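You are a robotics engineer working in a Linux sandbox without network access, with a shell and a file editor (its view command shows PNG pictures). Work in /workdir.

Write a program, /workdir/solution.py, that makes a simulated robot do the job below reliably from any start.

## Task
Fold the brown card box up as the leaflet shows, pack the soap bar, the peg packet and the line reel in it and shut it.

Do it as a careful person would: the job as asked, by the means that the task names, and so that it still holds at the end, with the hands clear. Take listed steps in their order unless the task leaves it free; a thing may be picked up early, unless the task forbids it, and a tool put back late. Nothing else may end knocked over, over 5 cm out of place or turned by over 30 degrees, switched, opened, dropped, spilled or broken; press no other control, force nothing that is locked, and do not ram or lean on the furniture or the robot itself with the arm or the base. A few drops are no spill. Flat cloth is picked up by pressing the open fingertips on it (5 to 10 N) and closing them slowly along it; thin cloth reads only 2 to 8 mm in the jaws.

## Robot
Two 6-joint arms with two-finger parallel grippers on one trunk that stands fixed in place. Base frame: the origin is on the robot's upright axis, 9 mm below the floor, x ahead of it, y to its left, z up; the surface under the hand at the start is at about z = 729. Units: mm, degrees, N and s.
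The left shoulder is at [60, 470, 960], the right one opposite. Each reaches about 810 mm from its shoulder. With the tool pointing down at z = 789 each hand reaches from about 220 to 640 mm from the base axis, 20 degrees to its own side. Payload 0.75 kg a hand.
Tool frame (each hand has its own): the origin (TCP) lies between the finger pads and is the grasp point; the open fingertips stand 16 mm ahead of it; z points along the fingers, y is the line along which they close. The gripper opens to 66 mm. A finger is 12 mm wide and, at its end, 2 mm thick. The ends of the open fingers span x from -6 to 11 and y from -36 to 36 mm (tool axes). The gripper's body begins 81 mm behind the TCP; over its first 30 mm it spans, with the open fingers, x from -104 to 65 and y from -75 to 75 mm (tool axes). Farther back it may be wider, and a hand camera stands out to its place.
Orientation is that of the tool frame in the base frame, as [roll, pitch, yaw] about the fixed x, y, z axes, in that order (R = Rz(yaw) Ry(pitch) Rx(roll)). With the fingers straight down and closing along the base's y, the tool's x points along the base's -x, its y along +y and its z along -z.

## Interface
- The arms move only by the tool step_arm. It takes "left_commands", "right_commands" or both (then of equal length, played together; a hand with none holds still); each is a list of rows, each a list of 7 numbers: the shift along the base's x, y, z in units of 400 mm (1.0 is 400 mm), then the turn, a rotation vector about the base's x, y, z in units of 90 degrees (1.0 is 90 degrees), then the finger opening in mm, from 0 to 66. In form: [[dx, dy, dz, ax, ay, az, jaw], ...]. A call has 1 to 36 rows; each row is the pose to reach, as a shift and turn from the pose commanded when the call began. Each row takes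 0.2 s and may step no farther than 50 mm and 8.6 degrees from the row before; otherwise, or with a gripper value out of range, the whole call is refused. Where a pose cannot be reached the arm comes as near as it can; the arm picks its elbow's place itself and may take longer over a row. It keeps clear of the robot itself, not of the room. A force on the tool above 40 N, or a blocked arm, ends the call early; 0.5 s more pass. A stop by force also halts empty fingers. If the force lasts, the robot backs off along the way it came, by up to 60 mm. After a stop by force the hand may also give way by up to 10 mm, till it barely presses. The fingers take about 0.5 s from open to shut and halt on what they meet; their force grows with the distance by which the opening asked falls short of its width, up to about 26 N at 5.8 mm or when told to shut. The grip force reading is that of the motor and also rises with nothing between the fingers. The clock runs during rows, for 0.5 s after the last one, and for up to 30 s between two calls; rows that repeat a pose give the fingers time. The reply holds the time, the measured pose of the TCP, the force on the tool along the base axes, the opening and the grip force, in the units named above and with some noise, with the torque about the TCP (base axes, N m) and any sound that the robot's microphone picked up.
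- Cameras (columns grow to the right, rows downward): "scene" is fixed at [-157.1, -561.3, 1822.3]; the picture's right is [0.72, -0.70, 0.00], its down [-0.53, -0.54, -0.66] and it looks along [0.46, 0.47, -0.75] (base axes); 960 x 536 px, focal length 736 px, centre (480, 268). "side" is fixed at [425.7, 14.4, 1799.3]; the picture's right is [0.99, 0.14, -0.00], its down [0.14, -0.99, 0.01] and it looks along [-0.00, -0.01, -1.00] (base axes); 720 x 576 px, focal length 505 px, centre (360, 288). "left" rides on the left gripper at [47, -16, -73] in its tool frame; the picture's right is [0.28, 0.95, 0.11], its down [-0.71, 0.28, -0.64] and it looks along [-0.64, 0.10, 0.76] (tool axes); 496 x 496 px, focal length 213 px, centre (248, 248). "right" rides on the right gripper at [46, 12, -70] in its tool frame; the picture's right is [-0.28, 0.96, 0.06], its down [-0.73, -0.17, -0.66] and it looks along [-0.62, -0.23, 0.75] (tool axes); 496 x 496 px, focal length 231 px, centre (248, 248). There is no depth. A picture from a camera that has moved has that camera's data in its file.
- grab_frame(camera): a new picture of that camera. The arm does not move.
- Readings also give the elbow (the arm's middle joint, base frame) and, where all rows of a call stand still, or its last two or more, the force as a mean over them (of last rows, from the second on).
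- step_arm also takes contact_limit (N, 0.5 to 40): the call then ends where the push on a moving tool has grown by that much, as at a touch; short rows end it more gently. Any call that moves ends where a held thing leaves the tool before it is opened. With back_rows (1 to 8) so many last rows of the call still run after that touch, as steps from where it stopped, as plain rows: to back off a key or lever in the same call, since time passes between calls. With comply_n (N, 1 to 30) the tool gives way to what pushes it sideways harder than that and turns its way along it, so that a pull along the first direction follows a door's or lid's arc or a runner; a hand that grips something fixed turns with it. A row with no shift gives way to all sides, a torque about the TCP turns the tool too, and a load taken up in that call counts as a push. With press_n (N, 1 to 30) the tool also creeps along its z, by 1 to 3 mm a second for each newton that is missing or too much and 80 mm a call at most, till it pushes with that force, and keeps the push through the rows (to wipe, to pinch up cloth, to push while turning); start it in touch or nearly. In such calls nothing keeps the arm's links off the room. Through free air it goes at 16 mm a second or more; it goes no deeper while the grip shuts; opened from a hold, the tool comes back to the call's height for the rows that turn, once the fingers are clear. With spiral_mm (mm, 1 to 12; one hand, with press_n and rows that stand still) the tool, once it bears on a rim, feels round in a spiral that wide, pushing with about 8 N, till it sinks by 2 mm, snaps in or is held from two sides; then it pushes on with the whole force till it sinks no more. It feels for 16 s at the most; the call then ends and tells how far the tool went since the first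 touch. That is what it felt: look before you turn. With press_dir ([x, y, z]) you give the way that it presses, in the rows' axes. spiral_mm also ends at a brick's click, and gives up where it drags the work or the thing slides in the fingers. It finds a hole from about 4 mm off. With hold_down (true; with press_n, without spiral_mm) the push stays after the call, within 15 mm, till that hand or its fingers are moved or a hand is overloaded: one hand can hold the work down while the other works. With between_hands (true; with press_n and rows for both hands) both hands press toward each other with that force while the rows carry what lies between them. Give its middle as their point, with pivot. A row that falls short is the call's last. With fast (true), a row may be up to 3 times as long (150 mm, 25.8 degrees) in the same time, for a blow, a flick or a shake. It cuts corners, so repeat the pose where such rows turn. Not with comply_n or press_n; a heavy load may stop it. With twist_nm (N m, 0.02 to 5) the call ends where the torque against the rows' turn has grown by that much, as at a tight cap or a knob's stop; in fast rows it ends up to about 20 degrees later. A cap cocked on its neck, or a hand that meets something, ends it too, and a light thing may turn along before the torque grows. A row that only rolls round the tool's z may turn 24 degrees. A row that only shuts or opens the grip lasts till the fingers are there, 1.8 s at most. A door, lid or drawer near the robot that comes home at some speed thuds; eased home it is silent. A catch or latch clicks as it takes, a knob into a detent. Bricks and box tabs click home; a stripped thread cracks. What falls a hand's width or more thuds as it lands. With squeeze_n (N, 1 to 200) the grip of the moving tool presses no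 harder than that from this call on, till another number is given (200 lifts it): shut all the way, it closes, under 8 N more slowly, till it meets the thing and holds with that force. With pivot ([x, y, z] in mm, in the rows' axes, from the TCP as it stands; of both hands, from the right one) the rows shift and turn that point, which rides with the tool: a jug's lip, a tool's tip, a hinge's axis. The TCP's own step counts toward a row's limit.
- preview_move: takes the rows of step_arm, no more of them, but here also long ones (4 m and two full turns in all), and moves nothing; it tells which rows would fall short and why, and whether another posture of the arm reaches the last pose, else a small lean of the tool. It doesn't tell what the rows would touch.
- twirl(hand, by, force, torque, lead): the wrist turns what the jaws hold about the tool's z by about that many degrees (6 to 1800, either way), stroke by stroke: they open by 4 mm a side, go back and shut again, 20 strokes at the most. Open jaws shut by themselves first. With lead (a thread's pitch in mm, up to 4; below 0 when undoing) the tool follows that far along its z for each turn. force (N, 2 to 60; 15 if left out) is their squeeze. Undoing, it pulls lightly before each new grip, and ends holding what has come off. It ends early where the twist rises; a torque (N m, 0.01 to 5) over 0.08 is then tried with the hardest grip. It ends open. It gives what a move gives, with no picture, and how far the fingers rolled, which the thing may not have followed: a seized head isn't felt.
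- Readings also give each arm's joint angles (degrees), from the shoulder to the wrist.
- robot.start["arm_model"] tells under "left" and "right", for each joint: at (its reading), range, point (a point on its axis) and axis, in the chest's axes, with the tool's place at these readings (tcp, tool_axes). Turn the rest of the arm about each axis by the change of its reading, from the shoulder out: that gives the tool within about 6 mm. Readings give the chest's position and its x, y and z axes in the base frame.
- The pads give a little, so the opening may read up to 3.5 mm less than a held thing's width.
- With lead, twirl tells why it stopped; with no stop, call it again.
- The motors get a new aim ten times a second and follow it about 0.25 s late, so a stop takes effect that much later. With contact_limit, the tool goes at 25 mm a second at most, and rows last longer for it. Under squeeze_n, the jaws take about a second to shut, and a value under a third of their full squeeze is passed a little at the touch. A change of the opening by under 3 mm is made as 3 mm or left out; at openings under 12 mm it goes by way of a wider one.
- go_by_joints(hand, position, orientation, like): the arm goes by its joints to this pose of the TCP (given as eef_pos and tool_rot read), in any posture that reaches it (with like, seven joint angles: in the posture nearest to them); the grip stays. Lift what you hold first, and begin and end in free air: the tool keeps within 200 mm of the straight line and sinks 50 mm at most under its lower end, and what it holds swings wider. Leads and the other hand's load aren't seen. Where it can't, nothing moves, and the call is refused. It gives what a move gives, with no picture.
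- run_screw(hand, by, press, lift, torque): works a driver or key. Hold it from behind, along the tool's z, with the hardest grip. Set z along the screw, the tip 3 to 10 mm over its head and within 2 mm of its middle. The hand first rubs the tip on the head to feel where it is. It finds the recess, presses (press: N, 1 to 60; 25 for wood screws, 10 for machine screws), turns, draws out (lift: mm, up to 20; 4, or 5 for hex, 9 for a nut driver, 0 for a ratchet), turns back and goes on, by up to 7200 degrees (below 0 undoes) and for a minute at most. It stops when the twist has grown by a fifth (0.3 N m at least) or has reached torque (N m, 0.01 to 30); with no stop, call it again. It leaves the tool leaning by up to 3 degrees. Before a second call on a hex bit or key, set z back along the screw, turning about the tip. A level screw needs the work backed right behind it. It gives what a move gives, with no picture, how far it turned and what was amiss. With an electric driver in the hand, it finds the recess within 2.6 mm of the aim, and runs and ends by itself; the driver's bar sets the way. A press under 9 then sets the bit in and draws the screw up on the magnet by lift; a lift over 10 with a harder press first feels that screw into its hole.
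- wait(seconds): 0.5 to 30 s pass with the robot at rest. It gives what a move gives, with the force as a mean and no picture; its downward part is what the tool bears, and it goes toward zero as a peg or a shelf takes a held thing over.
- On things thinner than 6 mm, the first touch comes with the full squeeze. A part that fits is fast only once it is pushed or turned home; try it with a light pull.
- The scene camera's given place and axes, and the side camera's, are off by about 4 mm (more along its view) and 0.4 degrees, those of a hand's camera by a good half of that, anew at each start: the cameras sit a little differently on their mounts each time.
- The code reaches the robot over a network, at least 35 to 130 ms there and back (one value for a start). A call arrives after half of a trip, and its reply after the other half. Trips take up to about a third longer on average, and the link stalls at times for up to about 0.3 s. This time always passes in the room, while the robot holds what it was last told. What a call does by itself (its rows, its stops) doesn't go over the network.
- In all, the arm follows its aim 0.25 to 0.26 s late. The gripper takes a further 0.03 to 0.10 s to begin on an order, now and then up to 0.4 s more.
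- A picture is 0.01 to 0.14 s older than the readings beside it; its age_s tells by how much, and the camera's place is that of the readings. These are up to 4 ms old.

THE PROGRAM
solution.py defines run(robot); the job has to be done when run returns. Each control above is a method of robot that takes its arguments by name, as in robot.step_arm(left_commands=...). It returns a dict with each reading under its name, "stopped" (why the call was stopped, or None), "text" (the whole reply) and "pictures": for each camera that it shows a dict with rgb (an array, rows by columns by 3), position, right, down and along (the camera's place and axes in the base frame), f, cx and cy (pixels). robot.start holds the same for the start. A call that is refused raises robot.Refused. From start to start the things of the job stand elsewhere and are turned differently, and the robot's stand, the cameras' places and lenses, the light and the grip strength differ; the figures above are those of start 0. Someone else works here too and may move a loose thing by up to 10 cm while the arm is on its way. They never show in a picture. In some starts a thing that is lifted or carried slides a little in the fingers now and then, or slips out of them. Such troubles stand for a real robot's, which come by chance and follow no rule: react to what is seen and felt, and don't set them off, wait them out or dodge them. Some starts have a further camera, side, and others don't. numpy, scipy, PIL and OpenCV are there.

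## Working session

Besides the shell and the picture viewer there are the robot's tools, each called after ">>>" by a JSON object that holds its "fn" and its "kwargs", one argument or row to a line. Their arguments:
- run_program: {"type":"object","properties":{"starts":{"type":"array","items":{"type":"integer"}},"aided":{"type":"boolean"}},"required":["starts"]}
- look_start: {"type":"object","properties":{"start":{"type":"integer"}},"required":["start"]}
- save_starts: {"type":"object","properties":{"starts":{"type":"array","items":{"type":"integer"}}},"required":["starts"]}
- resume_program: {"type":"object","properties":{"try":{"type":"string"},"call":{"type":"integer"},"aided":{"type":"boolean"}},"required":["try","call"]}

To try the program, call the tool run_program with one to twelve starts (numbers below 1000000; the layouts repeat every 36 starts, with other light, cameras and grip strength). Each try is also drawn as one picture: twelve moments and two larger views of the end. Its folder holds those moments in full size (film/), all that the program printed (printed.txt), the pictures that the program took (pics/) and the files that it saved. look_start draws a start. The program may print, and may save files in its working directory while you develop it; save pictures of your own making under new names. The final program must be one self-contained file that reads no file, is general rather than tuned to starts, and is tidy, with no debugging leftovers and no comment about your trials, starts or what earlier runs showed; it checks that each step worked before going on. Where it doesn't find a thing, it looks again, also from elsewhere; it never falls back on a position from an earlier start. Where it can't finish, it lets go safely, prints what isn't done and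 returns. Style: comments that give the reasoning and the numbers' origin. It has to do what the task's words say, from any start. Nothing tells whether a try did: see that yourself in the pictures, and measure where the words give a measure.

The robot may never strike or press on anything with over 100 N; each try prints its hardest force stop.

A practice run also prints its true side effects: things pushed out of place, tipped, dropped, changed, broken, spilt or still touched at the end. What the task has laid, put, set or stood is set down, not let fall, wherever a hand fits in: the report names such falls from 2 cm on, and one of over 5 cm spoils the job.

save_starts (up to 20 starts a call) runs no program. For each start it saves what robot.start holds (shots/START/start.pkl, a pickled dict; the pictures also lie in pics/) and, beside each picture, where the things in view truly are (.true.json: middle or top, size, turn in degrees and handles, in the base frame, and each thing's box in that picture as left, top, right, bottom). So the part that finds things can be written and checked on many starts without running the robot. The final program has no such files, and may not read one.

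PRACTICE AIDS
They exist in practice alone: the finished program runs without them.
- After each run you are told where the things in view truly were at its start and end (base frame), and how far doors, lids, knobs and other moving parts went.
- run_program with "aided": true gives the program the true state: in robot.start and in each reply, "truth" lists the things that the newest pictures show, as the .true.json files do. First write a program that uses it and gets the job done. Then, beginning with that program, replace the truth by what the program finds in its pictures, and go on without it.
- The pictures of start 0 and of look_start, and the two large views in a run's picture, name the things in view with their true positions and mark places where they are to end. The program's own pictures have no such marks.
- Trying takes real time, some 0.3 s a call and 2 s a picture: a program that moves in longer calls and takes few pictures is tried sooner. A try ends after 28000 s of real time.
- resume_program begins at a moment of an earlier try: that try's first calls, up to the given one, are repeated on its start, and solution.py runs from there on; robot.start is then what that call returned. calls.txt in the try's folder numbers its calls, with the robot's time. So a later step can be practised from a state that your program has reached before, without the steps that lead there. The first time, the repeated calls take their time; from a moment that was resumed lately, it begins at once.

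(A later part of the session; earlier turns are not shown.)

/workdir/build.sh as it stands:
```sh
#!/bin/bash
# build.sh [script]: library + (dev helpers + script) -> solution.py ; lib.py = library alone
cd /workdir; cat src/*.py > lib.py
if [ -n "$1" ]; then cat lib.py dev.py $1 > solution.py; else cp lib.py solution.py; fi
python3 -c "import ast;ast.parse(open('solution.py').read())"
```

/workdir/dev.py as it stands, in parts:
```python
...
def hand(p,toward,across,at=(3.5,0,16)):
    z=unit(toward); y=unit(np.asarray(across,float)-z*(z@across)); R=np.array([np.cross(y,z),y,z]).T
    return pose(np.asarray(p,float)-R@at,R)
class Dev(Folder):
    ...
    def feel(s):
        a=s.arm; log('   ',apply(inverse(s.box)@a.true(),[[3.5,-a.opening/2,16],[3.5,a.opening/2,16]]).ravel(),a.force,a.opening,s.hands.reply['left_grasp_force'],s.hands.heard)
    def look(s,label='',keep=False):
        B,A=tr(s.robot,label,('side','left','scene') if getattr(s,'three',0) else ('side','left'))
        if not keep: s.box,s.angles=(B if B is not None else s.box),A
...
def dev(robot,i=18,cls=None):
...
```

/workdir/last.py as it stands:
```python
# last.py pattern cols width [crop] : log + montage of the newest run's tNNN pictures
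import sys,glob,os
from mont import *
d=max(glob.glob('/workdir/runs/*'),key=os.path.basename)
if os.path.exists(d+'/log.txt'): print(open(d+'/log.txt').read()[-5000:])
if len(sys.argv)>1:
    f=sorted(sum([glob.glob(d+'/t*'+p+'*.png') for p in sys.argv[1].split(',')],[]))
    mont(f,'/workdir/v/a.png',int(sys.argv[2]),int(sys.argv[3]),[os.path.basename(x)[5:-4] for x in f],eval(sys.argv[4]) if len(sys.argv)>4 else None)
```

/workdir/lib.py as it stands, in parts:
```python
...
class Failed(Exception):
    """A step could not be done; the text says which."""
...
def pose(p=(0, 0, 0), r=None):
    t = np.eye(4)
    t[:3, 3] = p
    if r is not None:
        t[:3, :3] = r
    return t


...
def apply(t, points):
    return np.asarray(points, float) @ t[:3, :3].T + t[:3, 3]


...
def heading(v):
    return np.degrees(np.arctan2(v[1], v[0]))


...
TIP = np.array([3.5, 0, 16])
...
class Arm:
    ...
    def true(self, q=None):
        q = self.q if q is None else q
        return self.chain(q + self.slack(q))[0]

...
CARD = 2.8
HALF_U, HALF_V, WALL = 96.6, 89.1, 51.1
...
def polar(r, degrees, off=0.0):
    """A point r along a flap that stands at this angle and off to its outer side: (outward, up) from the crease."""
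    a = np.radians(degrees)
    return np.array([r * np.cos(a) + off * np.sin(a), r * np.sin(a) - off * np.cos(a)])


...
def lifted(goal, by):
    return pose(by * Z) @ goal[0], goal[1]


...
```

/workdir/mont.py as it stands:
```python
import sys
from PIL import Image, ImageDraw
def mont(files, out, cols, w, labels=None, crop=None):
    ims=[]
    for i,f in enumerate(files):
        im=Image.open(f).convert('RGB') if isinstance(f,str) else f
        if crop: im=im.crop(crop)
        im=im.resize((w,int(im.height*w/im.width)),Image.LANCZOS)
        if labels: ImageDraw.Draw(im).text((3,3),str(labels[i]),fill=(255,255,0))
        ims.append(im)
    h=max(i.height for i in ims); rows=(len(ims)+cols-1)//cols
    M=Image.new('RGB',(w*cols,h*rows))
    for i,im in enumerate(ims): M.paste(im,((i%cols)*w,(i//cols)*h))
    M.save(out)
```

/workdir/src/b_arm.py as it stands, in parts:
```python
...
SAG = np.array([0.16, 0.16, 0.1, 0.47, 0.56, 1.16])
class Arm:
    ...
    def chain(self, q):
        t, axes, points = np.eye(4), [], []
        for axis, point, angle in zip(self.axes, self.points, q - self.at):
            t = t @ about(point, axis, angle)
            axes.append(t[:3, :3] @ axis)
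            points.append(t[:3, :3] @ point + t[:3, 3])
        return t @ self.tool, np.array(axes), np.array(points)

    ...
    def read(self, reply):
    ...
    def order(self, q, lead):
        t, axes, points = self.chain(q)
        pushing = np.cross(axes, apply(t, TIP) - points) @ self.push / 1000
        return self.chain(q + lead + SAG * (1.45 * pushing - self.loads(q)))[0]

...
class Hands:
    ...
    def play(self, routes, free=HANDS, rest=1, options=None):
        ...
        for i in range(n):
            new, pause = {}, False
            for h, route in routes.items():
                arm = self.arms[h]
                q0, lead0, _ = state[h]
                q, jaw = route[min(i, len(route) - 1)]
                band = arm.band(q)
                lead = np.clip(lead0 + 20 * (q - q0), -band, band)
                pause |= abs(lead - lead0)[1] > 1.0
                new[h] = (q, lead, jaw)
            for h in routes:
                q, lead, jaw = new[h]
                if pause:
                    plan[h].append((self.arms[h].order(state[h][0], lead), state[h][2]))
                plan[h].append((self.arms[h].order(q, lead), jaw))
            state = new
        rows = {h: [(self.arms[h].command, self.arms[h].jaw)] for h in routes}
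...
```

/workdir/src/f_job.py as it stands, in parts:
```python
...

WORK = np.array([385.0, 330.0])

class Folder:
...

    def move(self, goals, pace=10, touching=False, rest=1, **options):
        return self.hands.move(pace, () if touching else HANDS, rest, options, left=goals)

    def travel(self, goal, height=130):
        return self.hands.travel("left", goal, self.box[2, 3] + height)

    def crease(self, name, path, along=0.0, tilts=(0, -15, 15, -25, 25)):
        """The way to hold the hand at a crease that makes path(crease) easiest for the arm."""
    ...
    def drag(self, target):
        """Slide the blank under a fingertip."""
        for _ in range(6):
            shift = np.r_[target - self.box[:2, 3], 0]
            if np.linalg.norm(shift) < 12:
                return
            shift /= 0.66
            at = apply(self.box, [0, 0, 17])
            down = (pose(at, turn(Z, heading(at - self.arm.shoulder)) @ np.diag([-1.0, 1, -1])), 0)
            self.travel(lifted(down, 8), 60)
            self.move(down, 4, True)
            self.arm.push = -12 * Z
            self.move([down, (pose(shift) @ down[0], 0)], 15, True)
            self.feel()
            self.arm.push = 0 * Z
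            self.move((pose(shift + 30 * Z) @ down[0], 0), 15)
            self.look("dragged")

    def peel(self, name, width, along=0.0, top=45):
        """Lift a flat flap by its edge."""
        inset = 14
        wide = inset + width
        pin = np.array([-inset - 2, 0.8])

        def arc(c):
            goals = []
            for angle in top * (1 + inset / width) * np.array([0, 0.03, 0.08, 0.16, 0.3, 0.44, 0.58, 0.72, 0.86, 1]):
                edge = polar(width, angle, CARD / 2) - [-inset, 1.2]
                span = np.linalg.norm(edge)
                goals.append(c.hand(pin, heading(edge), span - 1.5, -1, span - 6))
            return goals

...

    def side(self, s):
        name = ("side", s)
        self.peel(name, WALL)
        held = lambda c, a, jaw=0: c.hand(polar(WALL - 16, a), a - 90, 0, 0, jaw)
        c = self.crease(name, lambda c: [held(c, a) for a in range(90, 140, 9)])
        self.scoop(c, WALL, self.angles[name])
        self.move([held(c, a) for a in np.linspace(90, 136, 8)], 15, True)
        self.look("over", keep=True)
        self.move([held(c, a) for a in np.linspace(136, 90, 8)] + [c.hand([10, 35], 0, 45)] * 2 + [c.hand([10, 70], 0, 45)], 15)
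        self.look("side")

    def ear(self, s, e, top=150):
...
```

```bash
cd /workdir && python3 last.py
```

```text
0 begin [391.9  46.  720. ] yaw -3.8 tilt 0 
    [-35.1 366.1   1.7 -35.1 366.1   1.7] [ 7.1 -6.   4.4] 0.0 23.0 
6 dragged [385.9 313.6 720. ] yaw -8.8 tilt 0 
    [  1.9 -27.1   1.5   1.9 -27.1   1.5] [-6.2 11.8 22.4] 0.0 22.6 
12 dragged [387.4 285.7 720. ] yaw -8.9 tilt 0 
== ('side', 1) 0 1 18
    [ 80.3  -0.3   3.2 145.4  -0.2  -1.2] [10.9 -3.7 -3.5] 65.3 0.3 
    [ 80.7  -0.4   1.6 145.6  -0.2  -0.7] [ 8.3 -3.1  9. ] 64.9 0.0 
    [ 83.6  -0.4   1.7 142.1  -0.3  -0.4] [ 4.8 -1.6  3.7] 58.5 1.4 
    [ 83.6  -0.2   1.8 140.3   0.2  11.6] [11.3 -4.7  8.2] 57.5 0.0 
20 peeled [383.  286.9 719.9] yaw -9.2 tilt 0 
23 free [380.  288.5 719.9] yaw -9.5 tilt 0 
== ('side', -1) -20 -1 18
    [-153.5    4.7   43.6  -87.6    4.8   47.9] [ 1.3 -2.1  3.9] 66.0 0.1 
    [-158.5    7.2   40.9  -92.6    7.    43. ] [-3.8  5.1  2.5] 66.0 0.1 
    [-153.5    7.4   41.   -95.5    7.1   42.6] [-2.4  2.   2.5] 58.1 0.0 
    [-151.3    6.7   52.8  -94.1    6.2   42.6] [-5.9  5.8  1.9] 58.1 0.2 
31 peeled [380.2 288.5 720. ] yaw -9.5 tilt 0 
34 free [380.2 288.5 720. ] yaw -9.5 tilt 0 
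== ('wing', 1) 20 1 18
    [ 78.6 241.5   4.7 135.6 241.2   1.3] [11.7 -2.6 -2.5] 57.1 1.0 
    [ 77.8 242.3   3.4 134.6 241.8   1.7] [11.1 -2.9  8.9] 56.8 0.1 
    [ 80.8 242.2   3.5 132.1 241.8   2.3] [13.1 -1.4  7.3] 51.3 5.9 
    [ 80.5 242.1   3.4 129.  241.8  12.2] [ 9.  -2.   8.9] 49.3 0.1 
42 peeled [379.4 288.6 720. ] yaw -9.3 tilt 0 
45 free [378.  288.4 719.9] yaw -8.7 tilt 0 
== ('wing', -1) 20 -1 18
    [-132.5  233.6   -0.4  -75.9  233.5    3.8] [-7.2 -2.9  5.8] 56.8 0.0 
    [-131.2  233.7    0.5  -74.9  233.5    3.2] [-7.2 -2.3 24.3] 56.4 0.0 
    [-128.6  233.9    0.6  -75.7  233.7    3.3] [-8.5 -3.3 25.3] 53.0 9.9 
    [-127.2  234.2   11.7  -75.5  233.8    3.5] [-9.9 -4.  25.1] 52.4 8.2 
53 peeled [379.6 287.2 719.9] yaw -9.6 tilt 0 w-=13.3
56 free [381.  286.7 719.9] yaw -10.0 tilt 0 
```

```bash
cd /workdir
python3 - <<'EOF'
s=open('/workdir/src/b_arm.py').read()
s=s.replace("        return self.chain(q + lead + SAG","        if self.push.any():\n            lead = lead * [1, 0, 0.5, 1, 1, 1]\n        return self.chain(q + lead + SAG")
s=s.replace("pause |= abs(lead - lead0)[1] > 1.0","pause |= abs(lead - lead0)[1] > 1.0 and not arm.push.any()")
open('/workdir/src/b_arm.py','w').write(s)
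s=open('/workdir/src/f_job.py').read()
s=s.replace('''        self.move(down, 4, True)
        self.feel()
        self.move(c.hand([width - 3, -1.9], -4, wide, 1), 3, True)
        self.feel()
        self.move(c.hand(pin, -2.3, wide, -1), 4, True, 0)
        self.arm.push = -18 * Z
        self.move(c.hand(pin, -2.3, wide, -1), 4, True)
        self.feel()
        self.look("down", keep=True)
        self.move(arc(c)[:1], 4, True, 2)
        self.feel()
        self.look("pinched", keep=True)
''','''        self.arm.push = -9 * Z
        self.move([down, down, c.hand([width - 3, -1.9], -4, wide, 1), c.hand(pin, -2.3, wide, -1)], 4, True, 0)
        self.feel()
        self.arm.push = -22 * Z
        self.move([c.hand(pin, -2.3, wide, -1)] * 2 + arc(c)[:1], 4, True, 2)
        self.feel()
''').replace("WORK = np.array([385.0","WORK = np.array([405.0")
open('/workdir/src/f_job.py','w').write(s)
EOF
cat > x/f1.py <<'EOF'
def run(robot):
    J=dev(robot); J.look('begin')
    if J.fake:
        J.box=pose([*WORK,720]); J.look=lambda l,keep=False:J.angles.update({('side',s):{'free':27}.get(l,75) for s in (1,-1)})
    J.drag(WORK)
    for s in (-1,1): J.side(s)
    for e in (1,-1):
        for s in (1,-1): J.ear(s,e)
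EOF
./build.sh x/f1.py; python3 fake.py 18
```

```text
18 ok 40 149
```

>>> {"fn": "run_program", "kwargs": {
  "starts": [18],
  "aided": true
}}

```text
start 18: the program crashed; ended at 69 s after 43 calls; force stops 1, the hardest at 40 N; side effects: none; picture: runs/027_start18/film.png
truly, at the start (base frame, mm): brown card box middle [392.0, 46.0, 720.0], turned -4.0 degrees; soap bar middle [319.0, -212.0, 734.0], turned 91.0 degrees; brown card box inside top [392.0, 48.0, 721.0], turned -4.0 degrees; peg packet middle [422.0, -238.0, 734.0], turned -42.0 degrees; line reel middle [489.0, -291.0, 734.0], turned 123.0 degrees; small white tray middle [406.0, -248.0, 725.0], turned -103.0 degrees; brown card box inner wall middle [381.0, -126.0, 720.0], turned to -0.0 degrees (shut 90.0, open 0.0); brown card box left side middle [270.0, 54.0, 720.0], turned to 0.0 degrees (shut 90.0, open 0.0); brown card box wall top middle [382.0, -97.0, 720.0], turned to -0.0 degrees (shut 90.0, open 0.0); brown card box back wall middle [399.0, 161.0, 720.0], turned to -0.0 degrees (shut 90.0, open 0.0); brown card box left back ear middle [278.0, 168.0, 720.0], turned to 0.0 degrees (shut 90.0, open 0.0); brown card box front wall middle [384.0, -69.0, 720.0], turned to -0.0 degrees (shut 90.0, open 0.0); brown card box left front ear middle [263.0, -61.0, 720.0], turned to -0.0 degrees (shut 90.0, open 0.0); brown card box right side middle [514.0, 38.0, 720.0], turned to 0.0 degrees (shut 90.0, open 0.0); brown card box right front ear middle [506.0, -77.0, 720.0], turned to -0.0 degrees (shut 90.0, open 0.0); brown card box right back ear middle [521.0, 152.0, 720.0], turned to 0.0 degrees (shut 90.0, open 0.0)
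truly, at the end (base frame, mm): brown card box middle [419.0, 341.0, 720.0], turned -8.0 degrees; soap bar middle [319.0, -212.0, 734.0], turned 91.0 degrees; brown card box inside top [419.0, 342.0, 721.0], turned -8.0 degrees; peg packet middle [422.0, -238.0, 734.0], turned -42.0 degrees; line reel middle [489.0, -291.0, 734.0], turned 123.0 degrees; brown card box right side middle [540.0, 325.0, 720.0], turned to 1.0 degrees (shut 90.0, open 0.0); brown card box right front ear middle [525.0, 211.0, 720.0], turned to 0.0 degrees (shut 90.0, open 0.0); brown card box right back ear middle [555.0, 438.0, 720.0], turned to 0.0 degrees (shut 90.0, open 0.0); brown card box front wall middle [404.0, 227.0, 720.0], turned to 0.0 degrees (shut 90.0, open 0.0); brown card box back wall middle [434.0, 454.0, 720.0], turned to 0.0 degrees (shut 90.0, open 0.0); brown card box wall top middle [400.0, 198.0, 720.0], turned to 0.0 degrees (shut 90.0, open 0.0); brown card box inner wall middle [396.0, 170.0, 720.0], turned to -0.0 degrees (shut 90.0, open 0.0); brown card box left side middle [315.0, 354.0, 744.0], turned to 72.1 degrees (shut 90.0, open 0.0); brown card box right lid wing middle [559.0, 552.0, 720.0], turned to 0.0 degrees (shut 90.0, open 0.0); brown card box left front ear middle [299.0, 240.0, 744.0], turned to -1.4 degrees (shut 90.0, open 0.0); brown card box left back ear middle [329.0, 468.0, 744.0], turned to -1.4 degrees (shut 90.0, open 0.0)
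truly, parts that move: brown card box inner wall turns from 90 (shut) to 0 (open) degrees: -0 at the start, -0 to -0 on the way, -0 at the end; brown card box left side turns from 90 (shut) to 0 (open) degrees: 0 at the start, 0 to 135.5 on the way, 72.1 at the end; brown card box wall top turns from 90 (shut) to 0 (open) degrees: -0 at the start, -0 to -0 on the way, 0 at the end; brown card box back wall turns from 90 (shut) to 0 (open) degrees: -0 at the start, -0 to -0 on the way, 0 at the end; brown card box left back ear turns from 90 (shut) to 0 (open) degrees: 0 at the start, -1.4 to 0.1 on the way, -1.4 at the end; brown card box front wall turns from 90 (shut) to 0 (open) degrees: -0 at the start, -0 to 0.1 on the way, 0 at the end; brown card box left front ear turns from 90 (shut) to 0 (open) degrees: -0 at the start, -1.4 to 0.1 on the way, -1.4 at the end; brown card box right side turns from 90 (shut) to 0 (open) degrees: 0 at the start, 0 to 1 on the way, 1 at the end
MOVE 44.2 stopped in row 4 (left hand): the force on the tool passed its limit at 40 N (the readings are from after the stop); the commanded pose is now the measured one []
Traceback (most recent call last):
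  File "solution.py", line 801, in run
    for s in (-1,1): J.side(s)
                     ~~~~~~^^^
  File "solution.py", line 689, in side
    self.scoop(c, WALL, self.angles[name])
    ~~~~~~~~~~^^^^^^^^^^^^^^^^^^^^^^^^^^^^
  File "solution.py", line 671, in scoop
    raise Failed('not raised')
<run_path>.Failed: not raised
```

```bash
cd /workdir && python3 last.py
```

```text
0 begin [391.9  46.  720. ] yaw -3.8 tilt 0 
    [-11.8 430.9   1.7 -11.8 430.9   1.7] [-1.1 -3.5  6.1] 0.0 23.0 
6 dragged [410.  412.7 720. ] yaw -7.1 tilt 0 
    [   2.4 -120.6    1.6    2.4 -120.6    1.6] [-6.4  6.1  9.2] 0.0 22.6 
12 dragged [408.  340.3 720. ] yaw -7.5 tilt 0 
  # crease ('side', -1) 4.6 (-15, -1)
    [-147.     4.3    0.   -81.8    4.3    2.8] [-6.8  2.8  6.8] 65.3 0.0 
    [-146.2    4.5    0.   -83.7    4.8    2.5] [-6.9  2.1 22.7] 62.6 13.0 
    [-119.6    3.2   37.6  -83.4    2.7    3.7] [-15.1   5.5  22.6] 49.6 0.0 
18 peeled [416.8 339.8 719.8] yaw -7.0 tilt 0 s-=19.7
21 free [418.7 339.8 719.8] yaw -6.9 tilt 0 s-=19.7
  # crease ('side', -1) 0.8 (0, -1)
    [-140.    -1.9    3.9  -97.2   -1.8    4.3] [-3.   0.3  1.9] 42.8 0.1 
26 scooped [421.9 338.9 719.8] yaw -6.6 tilt 0 s-=21.8
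29 over [420.3 340.4 720. ] yaw -7.2 tilt 0 s-=135.5 e--=-1.1 e-+=-1.1
32 side [420.3 340.4 720. ] yaw -7.4 tilt 0 s-=72.2 e--=-1.4 e-+=-1.4
  # crease ('side', 1) 5.3 (25, 1)
    [ 86.8   3.8   3.9 151.    2.9   2.5] [15.3 -7.4  7.9] 64.3 0.0 
    [ 86.9   3.7   3.5 146.4   2.8   2. ] [ 9.4 -4.5 19.8] 59.5 1.4 
    [ 84.9   4.    4.6 123.4   4.6  41.6] [ 4.9  1.5 17.2] 53.4 0.1 
38 peeled [419.8 340.6 719.8] yaw -7.4 tilt 0 s-=72.1 e--=-1.4 e-+=-1.4 s+=1.0
41 free [418.7 340.7 719.8] yaw -7.5 tilt 0 s-=72.1 e--=-1.4 e-+=-1.4 s+=1.0
  # crease ('side', 1) 5.2 (25, 1)
```

```bash
cd /workdir
python3 - <<'EOF'
s=open('/workdir/src/f_job.py').read()
s=s.replace("            shift /= 0.66\n","")
a=s.index("    def peel("); b=s.index("    def side(")
s=s[:a]+'''    def settle(self, goal, within=0.8):
        """Repeat a move in free air until the friction's leftover is small."""
        for _ in range(3):
            if np.linalg.norm(apply(self.arm.true(), TIP) - apply(goal[0], TIP)) < within:
                break
            self.move(goal)

    def peel(self, name, width, along=0.0):
        """Lift a flap by its edge."""
        begin = max(0, self.angles.get(name, 0))
        inset = 11
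        reach = lambda angle: polar(width, angle, CARD / 2) - [-inset, 1.2]
        high = max(0, reach(begin)[1])
        top = 25 if high < 2 else 45
        pin = np.array([-inset + 3, 0.8])

        def arc(c):
            goals = []
            for angle in begin + top * (1 + inset / width) * np.array([0, 0.04, 0.1, 0.2, 0.3, 0.4, 0.5, 0.6, 0.7, 0.8, 0.9, 1]):
                span = np.sqrt(reach(angle) @ reach(angle) - high ** 2)
                lean = heading(reach(angle)) - heading([span, high])
                goals.append(c.hand(pin, lean, span - 0.08 * high - 1, -1, span - 0.08 * high - 5.5))
            return goals, lean

        c = self.crease(name, lambda c: arc(c)[0], along)
        goals, lean = arc(c)
        down = c.hand([-inset - 1, 0.8], -2.1 if high == 0 else 0, min(66, reach(begin)[0] + 5), -1)
        self.travel(lifted(down, 5), 40 + high)
        self.settle(lifted(down, 4))
        self.move(down, 4, True, 0)
        self.arm.push = -22 * Z
        self.move([down, down], 4, True, 0)
        self.feel()
        self.move([(down[0], goals[0][1])], 4, True, 1)
        self.feel()
        for part in (goals[1:4], goals[4:8], goals[8:]):
            self.move(part, 15, True, 0)
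            self.feel()
            self.look("peeled", keep=True)
        self.arm.push = 0 * Z
        self.move([c.hand(pin + [0, 3], lean, goals[-1][1] + 12, -1), c.hand(pin + [0, 3], lean, 66, -1), c.hand(pin + [0, 25], lean / 2, 66, -1)], 15)
        self.look("free")

    def scoop(self, c, width, angle, depth=16, lean=0):
        """Take a half raised flap by its edge."""
        goals = []
        for a in np.linspace(angle, 90 + lean, 9):
            slant = np.radians(a - lean)
            opening = depth / np.tan(slant) + CARD / np.sin(slant)
            goals.append(c.hand(polar(width, a, CARD / 2) - polar(depth, 90 + lean), lean, opening, 1, opening - 8))
        wide = c.hand(polar(width, angle) - polar(depth, 90 + lean) + [8, 0], lean, min(66, goals[0][1] + 24), 1)
        self.travel(lifted(wide, 10), 50)
        self.move([wide], 6)
        for part in (goals[:1], goals[1:3], goals[3:]):
            self.move(part, 6, True, 1, squeeze_n=9)
            self.feel()
            self.look("scooped", keep=True)

    def lift(self, name, width, along=0.0):
        for _ in range(5):
            if width * np.sin(np.radians(self.angles.get(name, 0))) > 21:
                return
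            self.peel(name, width, along)
        raise Failed("not raised")

'''+s[b:]
s=s.replace("        self.peel(name, WALL)\n","        self.lift(name, WALL)\n")
s=s.replace("    def move(self, goals, pace=10, touching=False, rest=1, **options):\n","    def move(self, goals, pace=10, touching=False, rest=1, **options):\n        options.setdefault('squeeze_n', 200)\n")
open('/workdir/src/f_job.py','w').write(s)
EOF
./build.sh x/f1.py; python3 fake.py 18
```

```text
18 ok 43 140
```

>>> {"fn": "resume_program", "kwargs": {
  "try": "027_start18",
  "call": 12,
  "aided": true
}}

```text
start 18: the program crashed; ended at 121 s after 97 calls; force stops 0; side effects: none; picture: runs/028_start18/film.png
truly, at the start (base frame, mm): brown card box middle [392.0, 46.0, 720.0], turned -4.0 degrees; soap bar middle [319.0, -212.0, 734.0], turned 91.0 degrees; brown card box inside top [392.0, 48.0, 721.0], turned -4.0 degrees; peg packet middle [422.0, -238.0, 734.0], turned -42.0 degrees; line reel middle [489.0, -291.0, 734.0], turned 123.0 degrees; small white tray middle [406.0, -248.0, 725.0], turned -103.0 degrees; brown card box inner wall middle [381.0, -126.0, 720.0], turned to -0.0 degrees (shut 90.0, open 0.0); brown card box left side middle [270.0, 54.0, 720.0], turned to 0.0 degrees (shut 90.0, open 0.0); brown card box wall top middle [382.0, -97.0, 720.0], turned to -0.0 degrees (shut 90.0, open 0.0); brown card box back wall middle [399.0, 161.0, 720.0], turned to -0.0 degrees (shut 90.0, open 0.0); brown card box left back ear middle [278.0, 168.0, 720.0], turned to 0.0 degrees (shut 90.0, open 0.0); brown card box front wall middle [384.0, -69.0, 720.0], turned to -0.0 degrees (shut 90.0, open 0.0); brown card box left front ear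 middle [263.0, -61.0, 720.0], turned to -0.0 degrees (shut 90.0, open 0.0); brown card box right side middle [514.0, 38.0, 720.0], turned to 0.0 degrees (shut 90.0, open 0.0); brown card box right front ear middle [506.0, -77.0, 720.0], turned to -0.0 degrees (shut 90.0, open 0.0); brown card box right back ear middle [521.0, 152.0, 720.0], turned to 0.0 degrees (shut 90.0, open 0.0)
truly, at the end (base frame, mm): brown card box middle [410.0, 339.0, 720.0], turned -8.0 degrees; soap bar middle [319.0, -212.0, 734.0], turned 91.0 degrees; brown card box inside top [410.0, 340.0, 721.0], turned -8.0 degrees; peg packet middle [422.0, -238.0, 734.0], turned -42.0 degrees; line reel middle [489.0, -291.0, 734.0], turned 123.0 degrees; brown card box left side middle [289.0, 355.0, 720.0], turned to 0.2 degrees (shut 90.0, open 0.0); brown card box left front ear middle [274.0, 241.0, 720.0], turned to 0.1 degrees (shut 90.0, open 0.0); brown card box left back ear middle [304.0, 468.0, 720.0], turned to 0.1 degrees (shut 90.0, open 0.0); brown card box front wall middle [395.0, 225.0, 720.0], turned to 0.1 degrees (shut 90.0, open 0.0); brown card box back wall middle [425.0, 452.0, 720.0], turned to 0.0 degrees (shut 90.0, open 0.0); brown card box wall top middle [391.0, 196.0, 720.0], turned to -0.0 degrees (shut 90.0, open 0.0); brown card box inner wall middle [387.0, 168.0, 720.0], turned to -0.0 degrees (shut 90.0, open 0.0); brown card box left lid wing middle [329.0, 579.0, 720.0], turned to 0.0 degrees (shut 90.0, open 0.0); brown card box right side middle [531.0, 322.0, 720.0], turned to 0.1 degrees (shut 90.0, open 0.0); small white tray middle [406.0, -248.0, 725.0], turned -103.0 degrees; brown card box lid middle [440.0, 561.0, 720.0], turned to -0.0 degrees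 (shut 90.0, open 0.0)
truly, parts that move: brown card box inner wall turns from 90 (shut) to 0 (open) degrees: -0 at the start, -0 to -0 on the way, -0 at the end; brown card box left side turns from 90 (shut) to 0 (open) degrees: 0 at the start, 0 to 5.7 on the way, 0.2 at the end; brown card box wall top turns from 90 (shut) to 0 (open) degrees: -0 at the start, -0 to -0 on the way, -0 at the end; brown card box back wall turns from 90 (shut) to 0 (open) degrees: -0 at the start, -0 to -0 on the way, 0 at the end; brown card box left back ear turns from 90 (shut) to 0 (open) degrees: 0 at the start, 0 to 0.1 on the way, 0.1 at the end; brown card box front wall turns from 90 (shut) to 0 (open) degrees: -0 at the start, -0 to 0.1 on the way, 0.1 at the end; brown card box left front ear turns from 90 (shut) to 0 (open) degrees: -0 at the start, -0 to 0.1 on the way, 0.1 at the end; brown card box right side turns from 90 (shut) to 0 (open) degrees: 0 at the start, 0 to 0.1 on the way, 0.1 at the end
Traceback (most recent call last):
  File "solution.py", line 820, in run
    for s in (-1,1): J.side(s)
                     ~~~~~~^^^
  File "solution.py", line 705, in side
    self.lift(name, WALL)
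    ~~~~~~~~~^^^^^^^^^^^^
  File "solution.py", line 701, in lift
    raise Failed("not raised")
<run_path>.Failed: not raised
```

```bash
cd /workdir && sed -i 's/\[-5000:\]/[-9000:]/' last.py; python3 last.py
```

```text
resumed 22_80_58_153 [ 22.1  80.1  57.7 152.8]
12 begin [408.  340.3 720. ] yaw -7.5 tilt 0 
  # crease ('side', -1) 5.1 (-15, -1)
    [-149.8    3.8   -0.1  -83.9    4.4    2.7] [-1.9  3.3 17.1] 66.0 0.0 
    [-147.1    3.3   -0.1  -86.7    3.9    2.5] [-2.2  2.1 19.4] 60.5 13.2 
    [-147.1    2.6    4.9  -88.6    2.9    2.9] [-4.4  2.9 13.6] 58.5 6.5 
22 peeled [408.1 340.2 719.8] yaw -7.4 tilt 0 s-=5.7
    [-143.3    2.8   14.6  -88.4    3.1    3.2] [-6.   3.5 13.3] 56.1 0.0 
25 peeled [408.1 340.2 720. ] yaw -7.4 tilt 0 
    [-139.6    2.8   23.8  -88.1    2.7    3.4] [-8.1  2.9 17.9] 55.4 0.0 
28 peeled [408.1 340.2 720. ] yaw -7.4 tilt 0 
31 free [409.1 340.3 719.9] yaw -7.4 tilt 0 
  # crease ('side', -1) 4.9 (-15, -1)
    [-149.9    5.1    0.1  -85.4    5.8    2.7] [-5.9  1.3 21.4] 64.6 0.1 
    [-147.2    5.1    0.2  -86.4    5.9    2.8] [-4.6  2.9 24.4] 60.9 12.9 
    [-147.3    4.5    4.9  -87.8    5.     3. ] [-4.4  5.  13.4] 59.5 8.1 
41 peeled [409.  340.2 719.9] yaw -7.5 tilt 0 s-=5.3
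    [-143.9    4.8   14.5  -88.2    5.1    3.1] [-5.   4.9 14.9] 56.8 0.0 
44 peeled [409.  340.  719.9] yaw -7.5 tilt 0 
    [-139.1    4.7   23.7  -87.6    4.8    3.3] [-8.4  5.2 20.7] 55.4 0.1 
47 peeled [409.  340.  719.9] yaw -7.5 tilt 0 
50 free [409.1 340.  719.9] yaw -7.4 tilt 0 
  # crease ('side', -1) 4.9 (-15, -1)
    [-151.3    5.1    0.5  -86.4    5.9    2.9] [-8.2  2.7 24.4] 64.9 0.0 
    [-147.4    4.8    0.5  -87.7    5.6    2.9] [-5.7  2.  22.6] 59.8 9.7 
    [-147.5    4.3    5.1  -88.7    4.9    3. ] [-4.8  4.9 15.9] 58.8 7.5 
60 peeled [408.9 339.7 719.9] yaw -7.5 tilt 0 s-=5.2
    [-143.7    4.1   14.5  -88.8    4.6    3.2] [-5.3  6.1 16.9] 56.1 0.0 
63 peeled [408.9 339.6 719.9] yaw -7.5 tilt 0 
    [-139.8    4.5   23.9  -88.3    4.7    3.4] [-8.7  5.4 19.3] 55.4 0.0 
66 peeled [408.9 339.6 719.9] yaw -7.5 tilt 0 
69 free [409.6 339.5 719.9] yaw -7.4 tilt 0 
  # crease ('side', -1) 4.8 (-15, -1)
    [-150.6    4.2    0.1  -86.1    5.6    2.9] [-6.   0.1 28.7] 64.6 0.1 
    [-147.6    4.2    0.   -87.2    5.3    2.8] [-4.4  1.8 23.6] 60.5 12.7 
    [-147.5    3.7    5.   -88.7    4.4    3. ] [-2.9  5.6 15.2] 58.8 7.5 
79 peeled [409.1 339.  719.8] yaw -7.5 tilt 0 s-=5.6
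    [-144.2    3.6   14.3  -89.2    4.1    3. ] [-3.9  4.  16.1] 56.1 0.0 
82 peeled [408.9 338.9 720. ] yaw -7.5 tilt 0 
    [-139.7    4.    23.7  -88.8    4.1    3.4] [-8.3  5.4 20.1] 54.7 0.0 
85 peeled [408.9 338.9 720. ] yaw -7.5 tilt 0 
88 free [409.9 339.  719.9] yaw -7.5 tilt 0 
  # crease ('side', -1) 4.7 (-15, -1)
    [-150.8    3.8    0.1  -85.9    4.9    2.8] [-6.1  2.5 26.5] 64.9 0.1 
    [-147.6    3.5    0.2  -86.8    4.5    2.9] [-4.2  4.  22.9] 60.9 13.2 
    [-147.7    3.4    4.8  -88.2    4.     2.8] [-4.9  5.6 16.7] 59.5 7.4 
98 peeled [409.4 338.8 719.8] yaw -7.6 tilt 0 s-=5.6
    [-143.9    3.3   14.6  -88.7    3.6    3.1] [-4.6  3.7 14.7] 56.4 0.1 
101 peeled [409.2 338.6 720. ] yaw -7.7 tilt 0 
    [-139.7    3.2   24.   -88.3    3.4    3.3] [-8.3  5.7 21.4] 55.4 0.0 
104 peeled [409.2 338.6 720. ] yaw -7.7 tilt 0 
107 free [410.  338.6 719.9] yaw -7.6 tilt 0 
```

```bash
cd /workdir && cat build.sh && ls src x && wc -l src/* dev.py
```

```text
#!/bin/bash
# build.sh [script]: library + (dev helpers + script) -> solution.py ; lib.py = library alone
cd /workdir; cat src/*.py > lib.py
if [ -n "$1" ]; then cat lib.py dev.py $1 > solution.py; else cp lib.py solution.py; fi
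python3 -c "import ast;ast.parse(open('solution.py').read())"
src:
a_base.py
b_arm.py
c_model.py
e_fold.py
f_job.py

x:
cal.py
e1.py
e2.py
e3.py
e4.py
e5.py
e6.py
f1.py
id.py
pv.py
   82 src/a_base.py
  222 src/b_arm.py
  248 src/c_model.py
   36 src/e_fold.py
  145 src/f_job.py
   81 dev.py
  814 total
```

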